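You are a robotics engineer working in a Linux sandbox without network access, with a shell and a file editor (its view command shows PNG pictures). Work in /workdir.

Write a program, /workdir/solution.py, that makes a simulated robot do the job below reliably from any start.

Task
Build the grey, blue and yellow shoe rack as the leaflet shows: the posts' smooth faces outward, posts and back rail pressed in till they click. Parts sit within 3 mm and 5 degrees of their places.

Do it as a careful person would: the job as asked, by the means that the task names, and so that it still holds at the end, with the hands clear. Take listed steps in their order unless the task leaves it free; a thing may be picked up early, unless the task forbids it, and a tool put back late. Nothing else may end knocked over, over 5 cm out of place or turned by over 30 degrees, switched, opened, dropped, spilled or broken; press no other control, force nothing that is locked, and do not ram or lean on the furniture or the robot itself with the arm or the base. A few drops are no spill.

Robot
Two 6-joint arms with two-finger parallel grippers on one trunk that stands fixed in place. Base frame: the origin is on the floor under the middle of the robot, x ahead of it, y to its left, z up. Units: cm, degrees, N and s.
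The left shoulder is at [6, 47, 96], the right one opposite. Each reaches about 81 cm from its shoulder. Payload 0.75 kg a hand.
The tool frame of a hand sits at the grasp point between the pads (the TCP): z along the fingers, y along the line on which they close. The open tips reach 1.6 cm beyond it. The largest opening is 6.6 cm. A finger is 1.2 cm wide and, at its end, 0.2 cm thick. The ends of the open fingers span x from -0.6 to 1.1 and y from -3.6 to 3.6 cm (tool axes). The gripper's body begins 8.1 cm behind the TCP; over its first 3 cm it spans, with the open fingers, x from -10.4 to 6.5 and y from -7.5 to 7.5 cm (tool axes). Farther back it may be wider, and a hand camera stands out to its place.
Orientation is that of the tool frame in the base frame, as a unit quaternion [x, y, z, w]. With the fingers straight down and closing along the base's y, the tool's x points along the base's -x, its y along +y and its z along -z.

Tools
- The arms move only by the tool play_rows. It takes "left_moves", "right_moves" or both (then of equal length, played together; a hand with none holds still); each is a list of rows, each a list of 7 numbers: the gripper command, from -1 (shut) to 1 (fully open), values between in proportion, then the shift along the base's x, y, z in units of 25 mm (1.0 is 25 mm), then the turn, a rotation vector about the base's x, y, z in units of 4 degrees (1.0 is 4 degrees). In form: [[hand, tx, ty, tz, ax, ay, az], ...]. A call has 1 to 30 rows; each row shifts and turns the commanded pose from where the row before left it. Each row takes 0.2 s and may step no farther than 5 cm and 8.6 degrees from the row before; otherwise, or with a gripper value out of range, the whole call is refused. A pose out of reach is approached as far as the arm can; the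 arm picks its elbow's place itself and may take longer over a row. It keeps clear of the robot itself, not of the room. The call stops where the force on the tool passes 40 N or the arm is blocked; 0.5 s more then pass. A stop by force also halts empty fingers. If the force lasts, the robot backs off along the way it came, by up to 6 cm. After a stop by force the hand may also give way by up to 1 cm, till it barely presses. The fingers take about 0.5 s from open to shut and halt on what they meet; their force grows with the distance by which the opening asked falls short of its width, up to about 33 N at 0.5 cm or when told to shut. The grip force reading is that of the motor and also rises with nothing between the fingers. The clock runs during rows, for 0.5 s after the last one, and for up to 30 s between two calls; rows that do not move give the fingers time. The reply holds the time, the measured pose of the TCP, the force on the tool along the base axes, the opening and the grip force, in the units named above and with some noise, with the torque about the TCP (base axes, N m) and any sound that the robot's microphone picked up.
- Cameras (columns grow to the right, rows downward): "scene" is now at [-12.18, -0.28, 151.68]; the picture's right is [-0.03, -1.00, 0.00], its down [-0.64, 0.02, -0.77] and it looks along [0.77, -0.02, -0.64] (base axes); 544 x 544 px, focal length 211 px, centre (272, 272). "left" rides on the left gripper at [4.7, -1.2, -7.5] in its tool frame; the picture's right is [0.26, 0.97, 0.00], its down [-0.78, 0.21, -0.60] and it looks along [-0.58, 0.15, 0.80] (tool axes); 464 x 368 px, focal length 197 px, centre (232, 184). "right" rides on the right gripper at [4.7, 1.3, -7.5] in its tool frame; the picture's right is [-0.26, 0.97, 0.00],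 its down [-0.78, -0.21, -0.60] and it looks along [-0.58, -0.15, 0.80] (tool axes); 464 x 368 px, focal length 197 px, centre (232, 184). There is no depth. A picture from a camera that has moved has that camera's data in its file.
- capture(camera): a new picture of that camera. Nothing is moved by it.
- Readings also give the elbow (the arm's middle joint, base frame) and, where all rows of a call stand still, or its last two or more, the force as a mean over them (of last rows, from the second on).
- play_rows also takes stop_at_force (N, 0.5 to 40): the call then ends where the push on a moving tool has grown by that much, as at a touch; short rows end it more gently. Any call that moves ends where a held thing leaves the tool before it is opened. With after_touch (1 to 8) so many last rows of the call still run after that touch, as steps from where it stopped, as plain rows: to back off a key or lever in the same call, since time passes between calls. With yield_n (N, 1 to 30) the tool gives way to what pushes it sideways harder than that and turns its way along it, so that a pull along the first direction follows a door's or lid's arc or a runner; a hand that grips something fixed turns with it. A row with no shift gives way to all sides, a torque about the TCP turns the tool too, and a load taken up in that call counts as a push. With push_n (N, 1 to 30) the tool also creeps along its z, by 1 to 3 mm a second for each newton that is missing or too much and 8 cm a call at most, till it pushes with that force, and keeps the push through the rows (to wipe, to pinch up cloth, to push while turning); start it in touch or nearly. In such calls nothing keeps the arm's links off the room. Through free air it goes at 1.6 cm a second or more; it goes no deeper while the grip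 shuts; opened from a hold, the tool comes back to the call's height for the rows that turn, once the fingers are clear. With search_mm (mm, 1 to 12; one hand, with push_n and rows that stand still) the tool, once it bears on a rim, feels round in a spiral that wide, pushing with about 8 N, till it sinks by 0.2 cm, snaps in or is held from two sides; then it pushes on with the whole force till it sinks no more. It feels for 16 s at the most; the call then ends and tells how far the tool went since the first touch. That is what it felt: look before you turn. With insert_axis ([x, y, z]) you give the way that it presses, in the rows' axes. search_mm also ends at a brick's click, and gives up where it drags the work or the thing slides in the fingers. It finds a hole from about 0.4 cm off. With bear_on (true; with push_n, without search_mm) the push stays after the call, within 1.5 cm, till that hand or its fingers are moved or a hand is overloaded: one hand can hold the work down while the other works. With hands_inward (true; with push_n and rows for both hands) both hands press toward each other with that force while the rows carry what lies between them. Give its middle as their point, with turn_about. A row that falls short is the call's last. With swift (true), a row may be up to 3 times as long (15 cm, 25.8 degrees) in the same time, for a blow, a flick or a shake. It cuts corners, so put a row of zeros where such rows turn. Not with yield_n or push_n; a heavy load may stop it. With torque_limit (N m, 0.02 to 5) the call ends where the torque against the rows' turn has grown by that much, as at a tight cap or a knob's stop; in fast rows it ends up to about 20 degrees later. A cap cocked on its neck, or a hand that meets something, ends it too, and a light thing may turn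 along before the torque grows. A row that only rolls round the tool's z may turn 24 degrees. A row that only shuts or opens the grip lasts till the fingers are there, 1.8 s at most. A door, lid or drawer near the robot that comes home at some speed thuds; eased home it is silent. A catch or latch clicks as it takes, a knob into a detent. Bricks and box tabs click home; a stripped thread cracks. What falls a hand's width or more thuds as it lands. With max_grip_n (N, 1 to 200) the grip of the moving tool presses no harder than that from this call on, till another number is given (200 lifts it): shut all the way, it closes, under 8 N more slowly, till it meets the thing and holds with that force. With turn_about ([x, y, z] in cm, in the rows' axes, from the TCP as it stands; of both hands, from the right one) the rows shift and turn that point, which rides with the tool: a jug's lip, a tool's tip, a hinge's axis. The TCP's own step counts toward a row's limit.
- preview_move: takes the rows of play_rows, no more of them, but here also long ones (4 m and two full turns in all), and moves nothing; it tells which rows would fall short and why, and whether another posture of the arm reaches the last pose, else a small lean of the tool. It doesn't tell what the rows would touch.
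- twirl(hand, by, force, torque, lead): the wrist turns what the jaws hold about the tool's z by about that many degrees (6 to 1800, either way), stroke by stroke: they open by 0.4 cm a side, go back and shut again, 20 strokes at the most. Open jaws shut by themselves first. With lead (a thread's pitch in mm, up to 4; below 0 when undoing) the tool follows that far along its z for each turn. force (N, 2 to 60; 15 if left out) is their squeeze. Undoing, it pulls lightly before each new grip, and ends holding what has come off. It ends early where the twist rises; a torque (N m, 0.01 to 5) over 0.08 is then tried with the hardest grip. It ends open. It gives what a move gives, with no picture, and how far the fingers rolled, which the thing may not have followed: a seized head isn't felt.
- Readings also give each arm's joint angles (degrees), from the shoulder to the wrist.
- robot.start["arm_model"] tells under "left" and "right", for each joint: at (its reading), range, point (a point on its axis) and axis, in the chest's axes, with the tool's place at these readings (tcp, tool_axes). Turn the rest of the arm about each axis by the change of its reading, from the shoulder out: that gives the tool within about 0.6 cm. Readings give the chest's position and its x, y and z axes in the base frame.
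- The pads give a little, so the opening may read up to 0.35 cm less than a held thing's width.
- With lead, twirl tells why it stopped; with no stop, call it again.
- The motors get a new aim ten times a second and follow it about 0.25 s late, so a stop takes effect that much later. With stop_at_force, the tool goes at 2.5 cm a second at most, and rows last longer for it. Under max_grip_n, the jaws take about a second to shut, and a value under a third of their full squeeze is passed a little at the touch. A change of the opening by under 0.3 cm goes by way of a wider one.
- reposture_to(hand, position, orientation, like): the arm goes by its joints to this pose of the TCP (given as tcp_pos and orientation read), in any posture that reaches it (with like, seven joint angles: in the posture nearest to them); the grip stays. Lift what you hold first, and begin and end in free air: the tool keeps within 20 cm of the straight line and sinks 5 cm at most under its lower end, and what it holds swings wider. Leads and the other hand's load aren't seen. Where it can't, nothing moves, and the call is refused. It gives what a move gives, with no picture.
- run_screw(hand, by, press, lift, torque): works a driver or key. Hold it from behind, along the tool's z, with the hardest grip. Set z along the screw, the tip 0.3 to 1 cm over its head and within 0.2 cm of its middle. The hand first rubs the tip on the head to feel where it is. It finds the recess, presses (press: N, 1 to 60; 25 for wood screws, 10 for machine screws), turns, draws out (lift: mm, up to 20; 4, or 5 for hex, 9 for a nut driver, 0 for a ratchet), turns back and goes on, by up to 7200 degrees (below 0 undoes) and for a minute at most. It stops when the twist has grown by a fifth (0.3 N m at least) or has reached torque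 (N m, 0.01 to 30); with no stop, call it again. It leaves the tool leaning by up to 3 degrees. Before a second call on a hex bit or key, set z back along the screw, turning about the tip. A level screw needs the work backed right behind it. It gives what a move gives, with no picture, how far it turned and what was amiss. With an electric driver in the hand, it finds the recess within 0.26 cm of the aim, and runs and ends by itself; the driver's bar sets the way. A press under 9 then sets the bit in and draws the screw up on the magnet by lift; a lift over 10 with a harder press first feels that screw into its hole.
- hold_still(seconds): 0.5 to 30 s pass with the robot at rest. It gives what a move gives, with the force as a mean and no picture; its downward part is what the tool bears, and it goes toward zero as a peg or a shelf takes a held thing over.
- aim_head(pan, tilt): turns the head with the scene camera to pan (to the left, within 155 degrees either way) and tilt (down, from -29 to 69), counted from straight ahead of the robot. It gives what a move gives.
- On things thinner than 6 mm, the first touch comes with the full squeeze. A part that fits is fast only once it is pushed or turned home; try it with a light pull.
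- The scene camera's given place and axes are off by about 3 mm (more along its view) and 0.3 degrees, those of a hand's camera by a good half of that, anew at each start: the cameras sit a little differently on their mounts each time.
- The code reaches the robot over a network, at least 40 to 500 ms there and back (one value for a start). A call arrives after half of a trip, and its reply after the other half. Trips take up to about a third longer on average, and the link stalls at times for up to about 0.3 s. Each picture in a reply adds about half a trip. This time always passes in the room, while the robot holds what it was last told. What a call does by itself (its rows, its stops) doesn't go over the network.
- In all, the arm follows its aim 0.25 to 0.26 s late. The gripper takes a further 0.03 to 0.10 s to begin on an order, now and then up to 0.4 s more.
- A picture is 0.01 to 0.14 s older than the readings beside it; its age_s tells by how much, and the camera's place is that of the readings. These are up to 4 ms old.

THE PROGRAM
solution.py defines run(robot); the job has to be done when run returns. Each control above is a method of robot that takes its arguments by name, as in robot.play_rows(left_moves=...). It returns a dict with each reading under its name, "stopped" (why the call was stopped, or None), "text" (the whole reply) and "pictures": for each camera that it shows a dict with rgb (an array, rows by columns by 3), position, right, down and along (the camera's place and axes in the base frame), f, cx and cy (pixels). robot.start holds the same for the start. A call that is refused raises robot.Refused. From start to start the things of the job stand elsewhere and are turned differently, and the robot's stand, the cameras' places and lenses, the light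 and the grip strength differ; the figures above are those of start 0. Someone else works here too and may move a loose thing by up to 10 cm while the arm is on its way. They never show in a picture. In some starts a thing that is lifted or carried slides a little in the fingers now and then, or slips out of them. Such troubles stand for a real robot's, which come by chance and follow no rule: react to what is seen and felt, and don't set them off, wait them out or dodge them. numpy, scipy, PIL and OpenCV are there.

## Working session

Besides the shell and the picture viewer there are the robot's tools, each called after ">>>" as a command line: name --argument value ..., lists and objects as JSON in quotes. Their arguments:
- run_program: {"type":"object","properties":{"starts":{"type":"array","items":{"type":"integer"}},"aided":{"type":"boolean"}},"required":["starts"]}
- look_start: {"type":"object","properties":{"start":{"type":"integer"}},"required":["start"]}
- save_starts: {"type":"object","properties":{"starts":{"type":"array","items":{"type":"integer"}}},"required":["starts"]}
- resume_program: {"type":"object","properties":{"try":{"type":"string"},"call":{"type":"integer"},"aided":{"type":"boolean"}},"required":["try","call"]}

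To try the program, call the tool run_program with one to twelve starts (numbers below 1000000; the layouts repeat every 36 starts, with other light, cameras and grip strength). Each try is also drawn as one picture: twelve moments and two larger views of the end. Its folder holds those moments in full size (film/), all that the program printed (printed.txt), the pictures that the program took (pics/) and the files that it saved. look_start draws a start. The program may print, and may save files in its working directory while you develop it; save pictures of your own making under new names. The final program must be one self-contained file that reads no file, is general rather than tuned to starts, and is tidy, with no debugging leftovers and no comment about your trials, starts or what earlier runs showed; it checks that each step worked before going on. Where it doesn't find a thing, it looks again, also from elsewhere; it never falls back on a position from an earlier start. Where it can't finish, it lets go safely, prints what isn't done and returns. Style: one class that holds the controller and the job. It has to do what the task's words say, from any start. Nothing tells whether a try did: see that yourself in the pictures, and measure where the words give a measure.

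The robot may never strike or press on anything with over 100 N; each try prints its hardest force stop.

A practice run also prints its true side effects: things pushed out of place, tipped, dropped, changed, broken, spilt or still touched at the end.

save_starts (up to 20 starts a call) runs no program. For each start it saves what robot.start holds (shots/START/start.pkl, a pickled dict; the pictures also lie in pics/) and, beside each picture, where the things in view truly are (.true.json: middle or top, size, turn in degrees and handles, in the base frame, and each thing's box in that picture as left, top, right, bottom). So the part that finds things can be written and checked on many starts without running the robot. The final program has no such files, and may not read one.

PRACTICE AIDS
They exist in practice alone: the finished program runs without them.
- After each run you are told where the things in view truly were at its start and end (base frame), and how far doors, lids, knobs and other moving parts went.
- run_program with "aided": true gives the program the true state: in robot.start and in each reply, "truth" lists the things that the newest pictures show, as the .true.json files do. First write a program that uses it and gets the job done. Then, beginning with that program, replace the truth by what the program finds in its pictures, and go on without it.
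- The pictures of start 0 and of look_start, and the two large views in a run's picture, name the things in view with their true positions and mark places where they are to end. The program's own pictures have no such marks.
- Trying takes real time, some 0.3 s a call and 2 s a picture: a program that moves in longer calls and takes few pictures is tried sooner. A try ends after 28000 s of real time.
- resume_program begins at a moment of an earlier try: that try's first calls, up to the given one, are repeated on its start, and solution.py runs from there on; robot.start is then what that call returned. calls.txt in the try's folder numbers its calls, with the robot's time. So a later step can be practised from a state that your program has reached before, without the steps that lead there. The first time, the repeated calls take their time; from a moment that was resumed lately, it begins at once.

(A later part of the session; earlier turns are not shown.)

```bash
cd /workdir && cat src/c_arm.py src/d_kit.py
```

```text
# ---------------------------------------------------------------- the arms

SIDES = {'left': -1, 'right': 1}
UPPER, FORE, HAND = np.array([5.95, 0, 30.0]), 30.0, 19.98
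# The wrist is kept bent to one side, so that every tool pose has one posture.
LOW = np.array([-80, -75, 42, -172, 12, -172.0])
HIGH = np.array([115, 68, 168, 172, 122, 172.0])


def other(hand):
    return 'left' if hand == 'right' else 'right'


def shoulder(hand):
    return np.array([6.0, -47.0 * SIDES[hand], 96.0])


def spin(axis, angle):
    """Rotation matrices about a coordinate axis for an array of angles in degrees."""
    angle = np.radians(angle)
    R = np.zeros(np.shape(angle) + (3, 3))
    i, j = (axis + 1) % 3, (axis + 2) % 3
    R[..., axis, axis] = 1
    R[..., i, i] = R[..., j, j] = np.cos(angle)
    R[..., j, i] = np.sin(angle)
    R[..., i, j] = -R[..., j, i]
    return R


def links(hand, q):
    """Joint axes, joint places, elbow, wrist and tool pose for joint angles (any leading shape)."""
    q, s = np.asarray(q, float), SIDES[hand]
    waist = spin(2, s * q[..., 0])
    upper = waist @ spin(1, q[..., 1])
    fore = upper @ spin(1, q[..., 2])
    rolled = fore @ spin(2, s * q[..., 3])
    tool = rolled @ spin(1, q[..., 4]) @ spin(2, s * q[..., 5])
    elbow = shoulder(hand) + upper @ UPPER
    wrist = elbow + FORE * fore[..., 2]
    base = np.broadcast_to(shoulder(hand), elbow.shape)
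    axes = np.stack([s * waist[..., 2], waist[..., 1], waist[..., 1], s * fore[..., 2], rolled[..., 1],
                     s * tool[..., 2]], -2)
    places = np.stack([base, base, elbow, wrist, wrist, wrist], -2)
    return Rec(axes=axes, places=places, elbow=elbow, wrist=wrist, T=frame(wrist + HAND * tool[..., 2], tool))


def joints_for(hand, T):
    """Joint angles for tool poses (any leading shape); see slack for whether they can be taken."""
    s, R = SIDES[hand], T[..., :3, :3]
    w = T[..., :3, 3] - HAND * R[..., 2] - shoulder(hand)
    upper, offset = norm(UPPER), np.arctan2(UPPER[0], UPPER[2])
    bend = np.arccos(np.clip((norm(w) ** 2 - upper ** 2 - FORE ** 2) / (2 * upper * FORE), -1, 1))
    waist = np.degrees(np.arctan2(w[..., 1], w[..., 0]))
    lift = np.arctan2(norm(w[..., :2]), w[..., 2]) - np.arctan2(FORE * np.sin(bend), upper + FORE * np.cos(bend))
    M = np.swapaxes(spin(2, waist) @ spin(1, np.degrees(lift + bend)), -1, -2) @ R
    rest = np.degrees([lift - offset, bend + offset, s * np.arctan2(M[..., 1, 2], M[..., 0, 2]),
                       np.arccos(np.clip(M[..., 2, 2], -1, 1)), s * np.arctan2(M[..., 2, 1], -M[..., 2, 0])])
    return np.stack([s * waist, *rest], -1)


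def slack(q):
    """Degrees left to the nearest limit; below zero the posture is out of reach."""
    return np.minimum(q - LOW, HIGH - q).min(-1)


def hand_solid(hand, width):
    """Fingers, gripper body and cameras in the tool frame."""
    finger = np.array([(-0.6, 1.05, 0, 0.5, 0.4, 1.6), (-1.15, 1.45, 0, 1.0, -1.0, 0.4),
                       (-1.7, 2.0, 0, 1.6, -2.8, -1.0),
                       (-2.5, 2.6, 0.2, 2.4, -8.1, -2.8)]) + (0, 0, width / 2, width / 2, 0, 0)
    y = 1.3 * SIDES[hand]
    return boxes([*finger, *finger * (1, 1, -1, -1, 1, 1), (-2.3, 2.3, -7.5, 7.5, -11.3, -8.1),
                  (-11.5, -2.3, -2.4, 2.4, -14, -8.6),
                  (2.3, 6.7, y - 1.6, y + 1.6, -10.2, -7.1), (-3, 3, -3, 3, -22.5, -11.3)])


def limb_solid(hand, q):
    """Forearm and upper arm in the base frame."""
    arm = links(hand, q)
    fore = np.column_stack([np.cross(arm.axes[1], unit(arm.wrist - arm.elbow)), arm.axes[1],
                            unit(arm.wrist - arm.elbow)])
    upper = np.column_stack([np.cross(arm.axes[1], unit(arm.elbow - shoulder(hand))), arm.axes[1],
                             unit(arm.elbow - shoulder(hand))])
    return joined([boxes((-3, 3, -3.5, 3.5, -3, 32), frame(arm.elbow, fore)),
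                   boxes((-5, 4, -5, 5, 0, 33), frame(shoulder(hand), upper))])


def whole_arm(hand, T, width, grow=0.0):
    return joined([carried(T, hand_solid(hand, width), grow), limb_solid(hand, joints_for(hand, T))])


def room_for(hand, q, spheres, solid, limit=4.0):
    """Clearance from a solid of the arm at the postures q; spheres are those that ride with the tool."""
    arm = links(hand, q)
    along = np.linspace(0, 1, 9)[:, None]
    points = np.concatenate([apply(arm.T, spheres[:, :3]),
                             arm.elbow[:, None] + along * (arm.wrist - arm.elbow)[:, None]], 1)
    return clearance(points, np.r_[spheres[:, 3], np.full(9, 3.8)], solid, limit)


def strides(a, b, length):
    """Postures from a to b, so spaced that nothing on the arm goes much farther than length between two."""
    count = int(np.ceil(norm((b - a) * (0.9, 0.9, 0.7, 0.35, 0.45, 0.25)) / length))
    return np.linspace(a, b, max(count, 1) + 1)


def route(hand, start, goal, room, rng, trials=1500):
    """Postures that lead from start to goal with clearance, or None; room(q) gives the clearance of postures.
    Two trees grow toward each other; the clearance asked for is less near tight ends, and shrinks if they fail to meet."""
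    ends, weights, margin = np.array([start, goal]), np.array([0.9, 0.9, 0.7, 0.3, 0.4, 0.2]), 2.5
    tight = np.minimum(room(ends), margin) - 0.35

    def advance(a, b):
        """The free part of the straight way from a to b, and whether that is all of it."""
        q = strides(a, b, 1.5)
        for first in range(0, len(q), 16):
            some = q[first:first + 16]
            free = room(some) >= np.minimum(margin, (tight + 0.1 * np.maximum(norm((some[:, None] - ends) * weights)
                                                                              - 2, 0)).min(1))
            if not free.all():
                return q[:first + free.argmin()], False
        return q, True

    def grow(tree, target):
        """Add a branch toward the target. Gives the way to its end from the root, and whether it got there."""
        way = tree[norm((np.array([way[-1] for way in tree]) - target) * weights).argmin()]
        q, arrived = advance(way[-1], target)
        if arrived or len(q) > 3:
            tree.append(way + [q[-1 if arrived else -2]])
            return tree[-1], arrived
        return None, False

    trees = [[start]], [[goal]]
    for trial in range(trials):
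        margin, own, far = max(2.5 - 0.5 * (trial // 150), 1.0), trees[trial % 2], trees[1 - trial % 2]
        target = own[rng.integers(len(own))][-1]
        if not trial:
            target = goal
        elif rng.uniform() < 0.6:
            size = rng.uniform(0.15, 1)
            T = links(hand, target).T @ frame(-12 * size * rng.uniform() * EZ)
            target = joints_for(hand,
                                moved(T, size * (rng.normal(size=3) * 7 + (-3, 0, 16)), size * rng.normal(size=3) * 12))
        else:
            target = target + rng.uniform() * (far[rng.integers(len(far))][-1]
                                               - target) + rng.normal(size=6) * 9 / weights
        way, _ = grow(own, np.clip(target, LOW + 2, HIGH - 2) if trial else target)
        rest, met = grow(far, way[-1]) if way else (None, False)
        if met:
            stops = (way + rest[-2::-1])[::-1 if trial % 2 else 1]
            for _ in range(2):
                marks = np.vstack([strides(a, b, 14)[:-1] for a, b in zip(stops, stops[1:])] + [goal])
                stops, k = [start], 0
                while k < len(marks) - 1:
                    k = next(i for i in range(len(marks) - 1, k, -1) if i == k + 1 or advance(marks[k], marks[i])[1])
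                    stops.append(marks[k])
            return stops
    return None


# ---------------------------------------------------------------- the kit
# A post has its origin at the foot, on the middle of its smooth face, x outward and z up. A shelf has its origin on
# the middle of its top, y toward the back. The rail has its origin at the foot of its back, the board on its top.

TABLE = 74.0
WIDE, DEEP, ROUND, THICK = 12.52, 13.02, 2.70, 1.7
POST, PEG, WALL, RAIL = 13.13, 1.46, 0.76, 4.45
LEVELS = POST * np.array([0, 0.012, 0.035, 0.07, 0.11, 0.16, 0.25, 0.45, 0.62, 0.74, 0.82, 0.88, 0.93, 0.965, 0.988, 1])
STANDING = np.array([[1, 0, 0], [0, 0, 1], [0, -1, 0.0]])


def bend(along, depth, radius):
    """Plan of the points that lie so far along, and so deep under, a flat or rounded face."""
    along, depth = np.broadcast_arrays(np.asarray(along, float), depth)
    if not radius:
        return np.stack([-depth, along], -1)
    angle = np.clip(along / radius, -np.pi / 4, np.pi / 4)
    extra, r = along - angle * radius, radius - depth
    return np.stack([r * np.cos(angle) - extra * np.sin(angle) - radius, r * np.sin(angle) + extra * np.cos(angle)], -1)


def face_at(along, radius):
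    """Frame on such a face, x outward."""
    return upright(*bend(along, 0.0, radius), 0, np.clip(np.degrees(along / radius), -45, 45) if radius else 0)


def level(T, plan, z=0.0):
    return apply(T, np.column_stack([plan, np.full(len(plan), z)]))


def oblong(T, half, near, far):
    return level(T, [(-near, -half), (-near, half), (-far, half), (-far, -half)])


def corner_site(side, back=DEEP):
    cut = ROUND * (1 - np.sqrt(0.5))
    return upright(side * (WIDE - cut), back - cut, 0, 90 - 45 * side)


def side_site(side):
    return upright(side * WIDE, -5.51, 0, 90 - 90 * side)


def post_shape(radius, widths, peg, tabs):
    rings = []
    for z, width in zip(LEVELS, widths):
        arc = np.linspace(-1, 1, 7) * min(radius * np.pi / 4, width - 0.05) if radius else []
        along = np.r_[-width, arc, width]
        rings.append(level(np.eye(4), np.vstack([bend(along, 0.0, radius), bend(along, WALL, radius)[::-1]]), z))
    pegs = [prism(oblong(face_at(s, radius), 0.555, 0.28, 0.65)[:, :2], -PEG, 0) for s in (-peg, peg)]
    return mesh([loft(rings), *pegs,
                 *[prism(oblong(face_at(s, radius), 0.56, 0.25, 0.63)[:, :2], POST, 14.44) for s in tabs]])


def shelf_shape():
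    def ring(inset, z):
        corner = level(corner_site(1), bend(np.linspace(-1, 1, 7) * ROUND * np.pi / 4, inset, ROUND), z)
        return np.vstack([corner, (corner * (-1, 1, 1))[::-1], corner * (-1, -1, 1), (corner * (1, -1, 1))[::-1]])
    holes = [oblong(site, 0.63, 0.24, 0.75) for side in (1, -1) for s in (1, -1)
             for site in (corner_site(side) @ face_at(2.16 * s, ROUND), side_site(side) @ face_at(1.55 * s, 0))]
    return mesh([loft([ring(-0.08, -THICK), ring(-0.08, -0.3), ring(0.0, 0)])], holes)


def rail_shape():
    def ring(z):
        along = np.r_[-3.03, np.linspace(-1, 1, 7) * ROUND * np.pi / 4]
        outer, inner = (level(corner_site(1, 0), bend(along, depth, ROUND), z) for depth in (0.0, WALL))
        return np.vstack([outer, (outer * (-1, 1, 1))[::-1], inner * (-1, 1, 1), inner[::-1]])
    pegs = [prism(oblong(corner_site(side, 0) @ face_at(2.17 * s, ROUND), 0.555, 0.28, 0.65)[:, :2], -PEG, 0)
            for side in (1, -1) for s in (1, -1)]
    return mesh([loft([ring(0), ring(RAIL)]), *pegs])


def corner_solid(T, spans):
    """A rounded wall from rows (half its length, from z, to z)."""
    solids = [boxes((-WALL - 0.05, 0, -0.85, 0.85, spans[0][1], spans[-1][2]), T)]
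    for s in (1, -1):
        solids += [boxes((-WALL, 0, -1.0 * s, (width - 1.8) * s, z0, z1), T @ face_at(1.8 * s, ROUND))
                   for width, z0, z1 in spans]
    return joined(solids)


def board_blocks():
    holders = [(x - 3.58, x + 3.58, y - 2.98, y + 2.98, 0, 1.67) for x in (-10.5, 0.5)
               for y in (21.9, 30.9, -21.07, -30.07)]
    bars = [(-11, 3, *sorted((y + 0.96 * s, y + 2.13 * s)), 0, 4.96) for y in (40.5, -40.5) for s in (1, -1)]
    return [(-17, 17, -44, 44, -0.75, 0), *holders, *bars, (7.78, 8.53, -39.7, -13.8, 0, 0.46),
            (12.3, 13.06, -39.7, -13.8, 0, 2.48)]


# Where the board's holders take the parts.
HOLDERS = {
    **{f'{colour} corner post {k + 1}': upright(x + 0.35, -21.85 - 9 * k, 1.71, -45)
       for colour, x in (('grey', -10.5), ('blue', 0.5)) for k in (0, 1)},
    **{f'{colour} side post {k + 1}': upright(x, 21 + 9 * k, 1.71, -90)
       for colour, x in (('grey', -10.5), ('blue', 0.5)) for k in (0, 1)},
    'blue shelf': frame((-4, 41.35, 13.1), STANDING), 'yellow shelf': frame((-4, -39.65, 13.1), STANDING),
    'yellow rail': upright(12.0, -26.5, 1.47, -90)}

KINDS = {
    'side post': Rec(
        shape=post_shape(0, [3.29, 3.29, 2.64, 2.18, 1.91, 1.63, 1.55, 1.51, 1.56, 1.71, 1.99, 2.35, 2.78, 3.22,
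                             3.78, 3.78],
                         1.54, (-3.09, 0, 3.09)),
        solid=boxes([(-WALL, 0, -w, w, z0, z1)
                     for w, z0, z1 in ((2.1, -PEG, 11), (3.2, 0, 0.8), (2.7, 11, 12.3), (3.7, 12.3, 14.44))])),
    'corner post': Rec(
        shape=post_shape(ROUND, [3.05, 3.05, 2.64, 2.31, 2.14, 2.02, 1.97, 1.97, 1.99, 2.05, 2.14, 2.31, 2.62, 3.07,
                                 3.7, 3.7], 2.175, (0,)),
        solid=joined([corner_solid(np.eye(4), ((2.9, -PEG, 0.8), (2.05, 0.8, 11.7), (3.5, 11.7, POST))),
                      boxes((-WALL, 0, -0.6, 0.6, POST, 14.44))])),
    'shelf': Rec(shape=shelf_shape(),
                 solid=boxes([(-12.6, 12.6, -11.6, 11.6, -THICK, 0), (-11.1, 11.1, -13.1, 13.1, -THICK, 0)])),
    'rail': Rec(shape=rail_shape(), solid=joined([boxes((-10.2, 10.2, -WALL, 0, 0, RAIL)),
                                                  *[corner_solid(corner_site(side, 0), ((3.0, -PEG, RAIL),))
                                                    for side in (1, -1)]])),
    'board': Rec(shape=mesh([block(*bounds) for bounds in board_blocks()]), solid=boxes(board_blocks())),
}


def grip_set(rows):
    """Grips from rows (point, way of the fingers, closing line, width, cost to hold, cost to press in), each both ways up."""
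    rows = [(frame(point, np.column_stack([np.cross(s * closing, way), s * closing, way])), *rest)
            for point, way, closing, *rest in rows for s in (1, -1)]
    return Rec(**dict(zip(('T', 'width', 'hold', 'press'), map(np.array, zip(*rows)))))


def leaning(pitch, toward):
    """The way straight down, swung by pitch degrees toward a level direction."""
    return np.sin(np.radians(pitch)) * toward - np.cos(np.radians(pitch)) * EZ


def side_post_grips():
    rows = [((-0.4, 0, 11.8), -EZ, EX, 0.8, 0, 0)]
    for s in (1, -1):
        rows += [((-0.4, 0, 11.8), leaning(s * pitch, EY), EX, 0.8, pitch / 60, pitch / 40) for pitch in (15, 30, 45)]
        rows += [((-0.4, 1.6 * s, 12.2), leaning(-s * pitch, EY), EX, 0.8, 0.2 + pitch / 90, 0.3 + pitch / 60)
                 for pitch in (20, 40, 55, 70, 90)]
        rows += [((-0.4, y * s, 12.8), leaning(-s * pitch, EY), EX, 0.8, 1.0, 1.6)
                 for y, pitch in ((0.8, 56), (2.4, 44), (2.4, 50))]
        for z in (2.8, 5.2, 8.0):
            rows += [((-0.38, 0, z), leaning(s * pitch, EY), EX, 0.8, 0.2, 0.8) for pitch in (35, 50, 70, 90, 110, 130)]
        for z in (4.0, 6.8):
            rows += [((-0.38, 0, z), leaning(s * pitch, EX), EY, 3.8, 9, 20) for pitch in (45, 60, 75, 90, 110, 130)]
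            for pitch in (65, 90, 115):
                way = leaning(s * pitch, EX)
                rows.append(((-0.38 + 0.45 * s, 0, z) - (1.6 + 0.6 * abs(way[2])) * way, way, EY, 3.8, 9, 20))
    return grip_set(rows)


def corner_post_grips():
    rows = [((-0.4, 0, 12.5), leaning(pitch, EY), EX, 0.8, abs(pitch) / 60, abs(pitch) / 40) for pitch in (-10, 0, 10)]
    for s in (1, -1):
        for z in (2.8, 5.2, 8.0):
            rows += [((-0.63, 0.3 * s, z), leaning(s * pitch, EY), EX, 1.3, 0.6, 1.2)
                     for pitch in (60, 75, 90, 110, 130)]
        # The wall near one edge, and the flat wings at the head.
        for along, z, pitches, width, hold in ((1.0, 3.0, (50, 70, 90, 110, 130), 1.0, 1.2),
                                               (1.0, 9.0, (50, 70, 90, 110, 130), 1.0, 1.2),
                                               (2.9, 12.5, (0, 25, 50, 70, 90, 115), 0.8, 1.4)):
            face = face_at(along * s, ROUND)
            for pitch in pitches:
                way = leaning(-s * pitch, face[:3, 1])
                rows.append((apply(face, (-0.45, 0, z)) - 0.7 * way, way, face[:3, 0], width, hold, 13))
        for z in (3.2, 6.0, 8.8):
            rows += [((-0.8, 0, z), leaning(s * pitch, EX), EY, 3.6, 0.6, 1.3) for pitch in (45, 60, 75, 90, 110, 130)]
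            for pitch in (50, 70, 90, 110, 130):
                way = leaning(s * pitch, EX)
                rows.append(((0.05 if s > 0 else -1.75, 0, z) - 1.6 * way - 0.6 * s * abs(way[2]) * EX, way, EY, 3.6,
                             1.0 + abs(pitch - 90) / 60, 6))
    return grip_set(rows)


def shelf_grips():
    rows = []
    for k in range(4):
        T = upright(0, 0, -THICK / 2, 90 * k)
        out, half = (WIDE, DEEP) if k % 2 == 0 else (DEEP, WIDE)
        for along in (-9.5, -5.0, -1.5, 1.5, 5.0, 9.5):
            for swing in (-45, -22, 0, 22, 45):
                if along * swing >= 0 or abs(along) < 9:
                    rows.append((apply(T, (out - 1.6, along, 0)), T[:3, :3] @ rot((0, 0, swing)) @ -EX, EZ, THICK,
                                 abs(along) / 12 + abs(swing) / 90, abs(along) / 12 + abs(swing) / 90))
    return grip_set(rows)


def rail_grips():
    rows = []
    for x in (-7.5, -4, 0, 4, 7.5):
        for pitch in (-60, -45, -30, -15, 0, 15, 30, 45, 60, 150, 180, 210):
            rows.append(((x, -WALL / 2, 2.7 if pitch < 90 else 1.8), leaning(pitch, EX), EY, 0.8,
                         abs(x) / 10 + min(abs(pitch), 60) / 120,
                         abs(x) / 3 + abs(pitch) / 60))
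    rows += [((x, -WALL / 2, 4.3), leaning(pitch, EX), EY, 0.8, 1.5, 2 + abs(x) / 3) for x in (-5, 0, 5)
             for pitch in (-20, 0, 20)]
    for s in (1, -1):
        # The turned-in ends, and the wall from edge to edge.
        for pitch in (-60, -40, -20, 0, 20, 40, 60, 90, 120, 140, 160, 180):
            way = leaning(pitch, EY)
            rows.append(((s * (WIDE - WALL / 2), -2.75, RAIL / 2) - (0.5 + 0.6 * abs(way[2])) * way, way, EX,
                         0.8, 1.6, 9))
        for x in (-6.5, 0, 6.5):
            for pitch in (-35, 0, 35):
                way = rot((0, 0, pitch)) @ (s * EY)
                rows.append(((x, 0.05 if s > 0 else -1.6, RAIL / 2) - (1.6 + 0.6 * abs(way[0])) * way, way, EZ, RAIL,
                             3.0 if s > 0 else 1.4, 9))
    return grip_set(rows)


KINDS['side post'].grips, KINDS['corner post'].grips = side_post_grips(), corner_post_grips()
KINDS['shelf'].grips, KINDS['rail'].grips = shelf_grips(), rail_grips()
OPENING, BACK = 2.2, 4.5


def backed(T, distance):
    return T @ frame((0, 0, -distance))


@cache
def hand_spheres(hand, width):
    bar_corners = [(x, y, -8.9, 0.8) for x in (-1.5, 1.5) for y in (-6.7, 6.7)]
    return np.vstack([beads(hand_solid(hand, width)), bar_corners])


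def opening_for(width):
    return min(round(width + OPENING, 1), 6.6)


@cache
def closing_spheres(hand, width):
    """The open hand, and its fingertips as they close on that width."""
    shut = hand_spheres(hand, max(width, 0.0))
    return np.vstack([hand_spheres(hand, opening_for(width)), shut[shut[:, 2] > 0.4]])


def room_beside(grips, T, width):
    """How far the open hand keeps, in each of the grips, from another hand that holds the part at T."""
    return clearance(grips.swept, grips.radii, carried(T, hand_solid('right', opening_for(width))), 2.0).min(1)


def hand_points(tools, widths):
    """Spheres of the open hand on its way to each of the tool poses: their places and radii."""
    spheres = np.array([hand_spheres('left', opening_for(width)) for width in widths])
    return np.stack([apply(backed(tools, back), spheres[..., :3]) for back in (0, 2, BACK)], 1), spheres[:, None, :, 3]


@cache
def grips_of(kind):
    """The grips of a kind in which the open hand keeps off the part, and which pairs leave room for both hands."""
    grips = KINDS[kind].grips
    grips = select(grips, clearance(*hand_points(grips.T, grips.width), KINDS[kind].solid).min(1) > 0.15)
    swept, grips.radii = hand_points(grips.T, grips.width)
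    grips.swept = swept[:, ::2]
    room = np.array([room_beside(grips, T, width) for T, width in zip(grips.T, grips.width)])
    grips.apart = np.minimum(room, room.T)
    return grips


@cache
def picks_of(kind, daring):
    """Tool poses for taking a resting part. It may be met at a slant round its long axis, since it rolls straight as the
    fingers shut; daring ones are also swung and shifted along the pads."""
    grips, axis, rng, picks = grips_of(kind), KINDS[kind].spine[:3, 2], np.random.default_rng(0), []
    most = {'shelf': 0, 'rail': 58}.get(kind, 36)
    for slant in np.linspace(-most, most, 41 if daring else 2 * round(most / 12) + 1):
        slants = slant * (np.abs(grips.T[:, :3, 1] @ axis) < 0.5)
        along, swing, twist, aside, back = daring * rng.uniform((-1.2, -14, -9, -0.6, 0), (1.2, 14, 9, 0.6, 0.45),
                                                                (len(slants), 5)).T
        along *= np.abs(grips.T[:, :3, 1] @ axis) < 0.3
        tools = np.array([moved(T @ moved(np.eye(4), (0, y, -b), (0, s, t), 0.8 * EZ), a * axis, angle * axis,
                                apply(T, 0.8 * EZ))
                          for T, angle, a, s, t, y, b in zip(grips.T, slants, along, swing, twist, aside, back)])
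        clear = (clearance(*hand_points(tools, grips.width),
                           KINDS[kind].solid).min(1) > 0.15) & (daring | (slants == slant))
        cost = (slants / 24) ** 2 + 0.3 * np.abs(along) + 2 * back + (twist / 9) ** 2 + 2 * aside ** 2
        picks += [(k, tools[k], grips.width[k], cost[k]) for k in np.flatnonzero(clear)]
    return Rec(**dict(zip(('grip', 'T', 'width', 'cost'), map(np.array, zip(*picks)))))


def entry_of(kind, way, lean):
    """How a part goes into its holes: it leans and is drawn along the way, with the tip of a peg lowest."""
    pegs = KINDS[kind].shape.V[KINDS[kind].shape.V[:, 2] < -1]
    lowest = pegs @ lean > (pegs @ lean).max() - 0.02
    return Rec(way=unit(way), turn=np.cross(EZ, lean), tip=pegs[lowest].mean(0))


def leant(entry, height):
    """Pose against its place of a part about to enter, with the tip at that height over the shelf."""
    return moved(np.eye(4), (PEG + height) * EZ - LEAD * entry.way, entry.turn, entry.tip)


LEAD = 0.4
KINDS['corner post'].entries = [entry_of('corner post', (-1, 0, 0), (-12, 0, 0))]
KINDS['side post'].entries = [entry_of('side post', (-1, s, 0), (-10, 9 * s, 0)) for s in (1, -1)]
KINDS['rail'].entries = [entry_of('rail', (s, -1, 0), (3 * s, -10, 0)) for s in (1, -1)]
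for name in ('corner post', 'side post'):
    KINDS[name].telling = [(-0.5, y, z) for y in (-1.6, 1.6) for z in (0.3, 0.3, 2, 2, 5, 9)]
    KINDS[name].spine, KINDS[name].length = frame((-0.6, 0, 6.6)), 14.0
KINDS['rail'].spine, KINDS['rail'].length = frame((0, -0.6, 2.2), rot((0, 90, 0))), 23.0
KINDS['shelf'].spine = np.eye(4)
KINDS['rail'].telling = [(x, y, z) for x, y in ((-12, -3), (-9, 0), (9, 0), (12, -3)) for z in (0.3, 3)]
```

```bash
cd /workdir && cat src/e_core.py
```

```text
# ---------------------------------------------------------------- the job

FRICTION = np.array([0.3, 0.62, 0.37, 0.15, 0.15, 0.25])
PLAY = np.array([0.08, 0.09, 0.12, 0.14, 0.14, 0.14])
ARM_SPREAD = np.r_[0.7, 0.6, 0.8, 1.7, 1.5, 1.7, PLAY]


def lever(T, middle, pivot):
    """Maps a twist in the axes of T about a point in it to one in the base axes about the pivot."""
    R = T[:3, :3]
    return np.block([[R, np.radians(np.cross(R.T, pivot - apply(T, middle))).T], [np.zeros((3, 3)), R]])


def spread(shift, turn):
    return np.diag(np.r_[np.ones(3) * shift, np.ones(3) * turn] ** 2)


MISFIT = {'side post': spread(0.02, 0.15), 'corner post': spread(0.02, 0.15), 'shelf': spread(0.02, 0.08),
          'rail': spread(0.03, 0.15), 'board': spread(0.1, 0.2)}


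class ShoeRackJob:
    """Controller and job. One Kalman filter holds the arms' hidden errors, the cameras' mounts and the parts' poses."""

    def __init__(self, robot):
        self.robot, self.rng = robot, np.random.default_rng(0)
        self.cov, self.nodes, self.things, self.arms, self.eyes = np.zeros((0, 0)), [], {}, {}, {}
        for hand in SIDES:
            self.arms[hand] = self.add_node(hand, None, None, np.diag(ARM_SPREAD ** 2), terms=np.zeros(len(ARM_SPREAD)),
                                            side=np.zeros(6), pressed=False, q=None, grip=1.0, held=None)
        self.take_in(robot.start)
        for name, picture in robot.start['pictures'].items():
            arm = self.arms.get(name)
            mount = inv(arm.read) @ camera_pose(picture) if arm else camera_pose(picture)
            self.eyes[name] = self.add_node(name + ' eye', arm, mount, spread(0.17, 0.2) if arm else spread(0.3, 0.3),
                                            mount=mount,
                                            grey=guess_grey(picture, 0.13 if arm else 0.04), taught=False,
                                            lens=lens_of(picture))
        self.board = self.add_thing('board', 'board', 'wood', np.eye(4), None)
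        self.base = self.add_thing('grey shelf', 'shelf', 'grey', np.eye(4), self.board)
        for name, T in HOLDERS.items():
            colour, kind = name.rstrip(' 12').split(' ', 1)
            self.add_thing(name, kind, colour, T, self.board)
        # Nothing that is yet to be found stands higher than this.
        self.unseen = TABLE + 28

    # ------------------------------------------------------------ what is where

    def add_node(self, name, parent, T, cov, middle=np.zeros(3), **more):
        node = Rec(name=name, parent=parent, T=T, middle=middle,
                   slot=slice(len(self.cov), len(self.cov) + len(cov)), **more)
        self.cov = block_diag(self.cov, cov) if self.nodes else cov
        self.nodes.append(node)
        return node

    def add_thing(self, name, kind, colour, T, parent):
        model = KINDS[kind]
        self.things[name] = self.add_node(name, parent, T, spread(0.1, 0.7), model.shape.middle, kind=kind,
                                          colour=colour,
                                          shape=model.shape, solid=model.solid, known=False, fitted=False,
                                          suspect=False,
                                          misses=0, blame=0.0, face=0.0)
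        return self.things[name]

    def pose(self, node):
        return node.T if node.parent is None else self.pose(node.parent) @ node.T

    def holder(self, thing):
        """The hand that holds a thing, if any."""
        return next((hand for hand, arm in self.arms.items() if arm.held is thing), None)

    def rack(self):
        """The grey shelf and all that has been built on it."""
        return [thing for thing in self.things.values() if thing.fitted or thing is self.base]

    def loose_parts(self):
        return [thing for thing in self.things.values() if thing.name in HOLDERS and thing.known and not thing.fitted]

    def centre(self, node):
        return apply(self.pose(node), node.middle)

    def slope(self, node, pivot):
        """How a node shifts and turns about the pivot as the filter's state changes."""
        H = np.zeros((6, len(self.cov)))
        while node:
            if node.name in self.arms:
                arm = links(node.name, node.q)
                H[:,
                  node.slot] = np.tile(np.vstack([np.radians(np.cross(arm.axes, pivot - arm.places)).T, arm.axes.T]), 2)
            else:
                H[:, node.slot] = lever(self.pose(node), node.middle, pivot)
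            node = node.parent
        return H

    def doubt(self, node, against, pivot):
        """Covariance of one node's pose against another's."""
        H = self.slope(node, pivot) - self.slope(against, pivot)
        return H @ self.cov @ H.T

    def nudge(self, change):
        for node in self.nodes:
            step = change[node.slot]
            if node.name in self.arms:
                node.terms = node.terms + step
                self.set_reading(node, node.read)
            else:
                node.T = node.T @ moved(np.eye(4), step[:3], step[3:], node.middle)

    def attach(self, node, parent):
        """Let a thing ride with another from now on, or with none."""
        T, pivot = self.pose(node), self.centre(node)
        F = np.eye(len(self.cov))
        F[node.slot] = np.linalg.solve(lever(T, node.middle, pivot),
                                       self.slope(node, pivot) - self.slope(parent, pivot))
        self.cov = F @ self.cov @ F.T
        node.parent, node.T = parent, inv(self.pose(parent)) @ T if parent else T

    def put(self, node, parent, T, cov):
        """Forget where a thing was: it is now at T against the parent."""
        self.cov[node.slot], self.cov[:, node.slot] = 0, 0
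        self.cov[node.slot, node.slot] = cov
        node.parent, node.T = parent, T

    def rest(self, thing, T, cov):
        """A thing is now known to rest at a pose in the base frame, on the board or beside it."""
        self.put(thing, self.board, inv(self.board.T) @ T, cov)
        thing.known, thing.suspect, thing.face = True, False, 0.0
        if np.any(np.abs(apply(thing.T, thing.middle)[:2]) > (18, 45)):
            self.attach(thing, None)

    def lose(self, thing, why):
        """Give up on where a thing is; it has to be found anew."""
        if self.holder(thing):
            self.arms[self.holder(thing)].held = None
        self.rest(thing, self.pose(thing), spread(1, 5))
        thing.known = False
        raise Trouble(f'the {thing.name} {why}')

    def loosen(self, node, cov, axes=None):
        """Allow that a thing has moved; cov is in its own axes or the given ones."""
        turn = np.eye(6) if axes is None else np.kron(np.eye(2), self.pose(node)[:3, :3].T @ axes)
        self.cov[node.slot, node.slot] += turn @ cov @ turn.T

    def set_reading(self, arm, read):
        """Take a new tool pose as read. Its joints are off by fixed zero errors and by play that changes as they move."""
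        q = joints_for(arm.name, read) + arm.terms[:6] + arm.terms[6:]
        if arm.q is not None:
            keep, play = np.ones(len(self.cov)), np.arange(arm.slot.stop - 6, arm.slot.stop)
            keep[play] = np.exp(-np.abs(joints_for(arm.name, read) - joints_for(arm.name, arm.read)) / 10)
            self.cov *= np.outer(keep, keep)
            self.cov[play, play] += (1 - keep[play] ** 2) * PLAY ** 2
            arm.terms = arm.terms * keep[arm.slot]
        arm.read, arm.q, arm.T = read, q, links(arm.name, q).T

    def take_in(self, reply):
        self.reply = reply
        for hand, arm in self.arms.items():
            self.set_reading(arm, frame(reply[hand + '_tcp_pos'],
                                        Rotation.from_quat(reply[hand + '_orientation']).as_matrix()))
            arm.width, arm.force = reply[hand + '_width'], np.array(reply[hand + '_ft_force'])

    def arm_solid(self, hand, grow=0.0):
        return whole_arm(hand, self.arms[hand].T, self.arms[hand].width, grow)

    def solids(self, skip=()):
        """Everything known that can be in the way, by name."""
        found = {name: carried(self.pose(thing), thing.solid) for name, thing in self.things.items() if thing.known}
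        found.update({hand: self.arm_solid(hand) for hand in SIDES})
        return {name: solid for name, solid in found.items() if name not in skip}

    def keep_out(self):
        """Where the leaflet stands, and the things beyond the board's left end lie."""
        return boxes([(21, 45, 5, 58, -1, 33), (-25, 25, 45, 90, -1, 9)], self.board.T)

    def obstacles(self, skip=()):
        fixed = boxes([(25, 120, -110, 110, 0, self.unseen), (-40, 22, -62, 62, 0, 84), (-40, -4, -18, 18, 84, 165)])
        return joined([fixed, *([self.keep_out()] if self.board.known else []), *self.solids(skip).values()])

    # ------------------------------------------------------------ looking

    def snap(self, camera):
        """A new picture, with the camera's best known pose and what may stand in front of things."""
        eye, arm = self.eyes[camera], self.arms.get(camera)
        picture = self.robot.capture(camera=camera)['pictures'][camera]
        if arm:
            self.set_reading(arm, camera_pose(picture) @ inv(eye.mount))
        else:
            eye.T, eye.mount = camera_pose(picture) @ inv(eye.mount) @ eye.T, camera_pose(picture)
        view = make_view(picture, eye.grey)
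        view.eye, view.T = eye, self.pose(eye)
        if arm:
            view.free = clear_of_fingers(view, eye.T, arm.width)
        self.cast_screens(view)
        return view

    def cast_screens(self, view):
        view.T, view.screens = self.pose(view.eye), self.solids(SIDES)
        view.screens.update({hand: self.arm_solid(hand, 0.15)
                             for hand, arm in self.arms.items() if arm is not view.eye.parent})

    def sight(self, view, things, enough=0.55):
        """Fit things to the newest picture and let the filter learn from those that are found. Gives their sights."""
        self.cast_screens(view)
        sights, sought = ([Rec(view=view, body=thing, T=self.pose(thing), expected=self.pose(thing),
                               pivot=self.centre(thing))
                           for thing in things] for _ in range(2))
        cov = self.sight_cov(sights)
        refine(sights, cov)
        if search(sought, cov, self.rng):
            refine(sought, cov)
            sights = max(sights, sought, key=lambda trial: sum(s.support * np.sqrt(s.count)
                                                               for s in trial) * (1.04 if trial is sights else 1))
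        found = [s for s in sights if s.count >= 15 and s.support >= enough]
        if found and any(s.count and s.support < enough for s in sights):
            refine(found, self.sight_cov(found), (2, 1.5))
        for s in found:
            if s.body.kind == 'side post':
                s.body.face = np.clip(s.body.face + ribs_agree(view, s.body, s.T)[0], -1.2, 1.2)
        if found:
            self.learn(found)
        return sights

    def sight_slope(self, sights):
        return np.vstack([self.slope(s.body, s.pivot) - self.slope(s.view.eye, s.pivot) for s in sights])

    def sight_cov(self, sights):
        H = self.sight_slope(sights)
        return H @ self.cov @ H.T + block_diag(*[MISFIT[s.body.kind] for s in sights])

    def learn(self, sights):
        view, total = sights[0].view, np.zeros(len(self.cov))
        info, pull = block_diag(*[s.info for s in sights]), np.concatenate([s.pull for s in sights])
        for _ in range(3):
            back = view.T @ inv(self.pose(view.eye))
            miss = np.concatenate([twist_to(back @ self.pose(s.body), s.T, s.pivot) for s in sights])
            H = self.sight_slope(sights)
            gain = self.cov @ H.T @ np.linalg.inv(np.eye(len(info)) + info @ self.sight_cov(sights))
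            change = gain @ (info @ (miss + H @ total) + pull) - total
            total += change
            self.nudge(change)
        self.cov -= gain @ info @ H @ self.cov
        self.cov = (self.cov + self.cov.T) / 2

    # ------------------------------------------------------------ moving

    def riders(self, hand):
        """Spheres that ride with the tool: the hand and what it holds."""
        arm = self.arms[hand]
        spheres = [hand_spheres(hand, round(arm.width, 1))]
        if arm.held:
            spheres.append(beads(carried(arm.held.T, arm.held.solid), 1.2 if arm.held.kind == 'shelf' else 0.55))
        return np.vstack(spheres)

    def play(self, moves, **options):
        """Play the rows given for each hand. Gives why the arms stopped early, if they did."""
        for first in range(0, max(map(len, moves.values())), 30):
            self.take_in(self.robot.play_rows(**{hand + '_moves': np.array(rows[first:first + 30]).tolist()
                                                 for hand, rows in moves.items()},
                                              **options))
            for arm in self.arms.values():
                if arm.held and arm.width < 0.25:
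                    self.lose(arm.held, 'has slipped out of the fingers')
                if arm.held and arm.held.known and arm.width < arm.held.width - 1.2:
                    arm.held.known = False
                    raise Trouble(f'the {arm.held.name} has rolled in the fingers')
            if self.reply['stopped']:
                break
        return self.reply['stopped']

    def rows_along(self, hand, path):
        """Rows that go through the postures and then rest, leading each joint by its friction."""
        arm = self.arms[hand]
        aims = [arm.q + FRICTION * arm.side]
        for before, q in zip([arm.q, *path], path):
            arm.side = np.clip(arm.side + np.sign(q - before) * ramp(np.abs(q - before), 0.02, 0.1) * 2, -1, 1)
            aims.append(q + FRICTION * arm.side)
        poses, rows = links(hand, np.array(aims) - arm.terms[:6] - arm.terms[6:]).T, []
        for A, B in zip(poses, poses[1:]):
            shift, turn = gap(A, B)
            count = int(max(norm(shift) / 4.9, norm(turn) / 8.5)) + 1
            rows += [np.r_[arm.grip, shift / 2.5 / count, turn / 4 / count]] * count
        return rows + [np.r_[arm.grip, np.zeros(6)]] * 2

    def follow(self, hand, path, **options):
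        arm = self.arms[hand]
        if arm.pressed and 'push_n' not in options:
            # Pressing down has left the joints on that side of their friction.
            joints = links(hand, arm.q)
            arm.side = np.clip(arm.side - np.cross(joints.axes, arm.T[:3, 3] - joints.places)[:, 2] / 8, -1, 1)
        arm.pressed = 'push_n' in options
        return self.play({hand: self.rows_along(hand, path)}, **options)

    def paced(self, hand, postures, step):
        """Postures along a fine path, a row apart, starting and ending gently."""
        poses = links(hand, postures).T
        turns = np.degrees(Rotation.from_matrix(poses[1:, :3, :3] @ np.swapaxes(poses[:-1, :3, :3], 1, 2)).magnitude())
        cost = np.max([norm(np.diff(poses[:, :3, 3], axis=0)), turns / 2, np.abs(np.diff(postures, axis=0)).max(1) / 3],
                      0)
        gone = np.r_[0, np.cumsum(cost + 1e-9)]
        count = int(np.ceil(gone[-1] / step)) + (2 if gone[-1] > 2.5 else 0)
        speed = np.minimum(np.minimum(np.arange(count) + 1, count - np.arange(count)) / 3, 1)
        return np.column_stack([np.interp(gone[-1] * np.cumsum(speed) / speed.sum(), gone, column)
                                for column in postures.T])

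    def travel(self, hand, T, skip=()):
        """Go to a pose by a clear way."""
        arm, goal = self.arms[hand], joints_for(hand, T)
        solid, spheres = self.obstacles([hand, arm.held and arm.held.name, *skip]), self.riders(hand)
        stops = route(hand, arm.q, goal, lambda q: room_for(hand, q, spheres, solid, 2.6),
                      self.rng) if slack(goal) > -6 else None
        if stops is None:
            raise Trouble(f'no way for the {hand} arm')
        if self.follow(hand, np.vstack([self.paced(hand, strides(a, b, 1.5), 4.0) for a, b in zip(stops, stops[1:])])):
            raise Trouble(f'the {hand} arm was stopped: {self.reply["stopped"]}')

    def slide(self, hand, T, step=1.5, **options):
        """Go to a pose in a straight line, but not so far that the wrist would straighten and flip."""
        arm = self.arms[hand]
        shift, turn = gap(arm.T, T)
        count = int(max(norm(shift), norm(turn) / 2) / step) + 1
        path = [joints_for(hand, between(arm.T, T, (k + 1) / count)) for k in range(count)]
        return self.follow(hand, list(takewhile(lambda q: q[4] > min(7, arm.q[4]), path)), **options)

    def settle(self, hand, T, within=0.12, tries=3, point=np.zeros(3)):
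        """Close in on a pose till a point of the tool is within so many cm of its place."""
        for _ in range(tries):
            now = self.arms[hand].T
            if norm(apply(now, point) - apply(T, point)) < within and norm(gap(now, T)[1]) < 5 * within:
                break
            self.slide(hand, T)

    def set_grip(self, hand, width):
        arm = self.arms[hand]
        arm.grip = float(np.clip(width / 3.3 - 1, -1, 1))
        self.play({hand: [np.r_[arm.grip, np.zeros(6)]] * 2})
```

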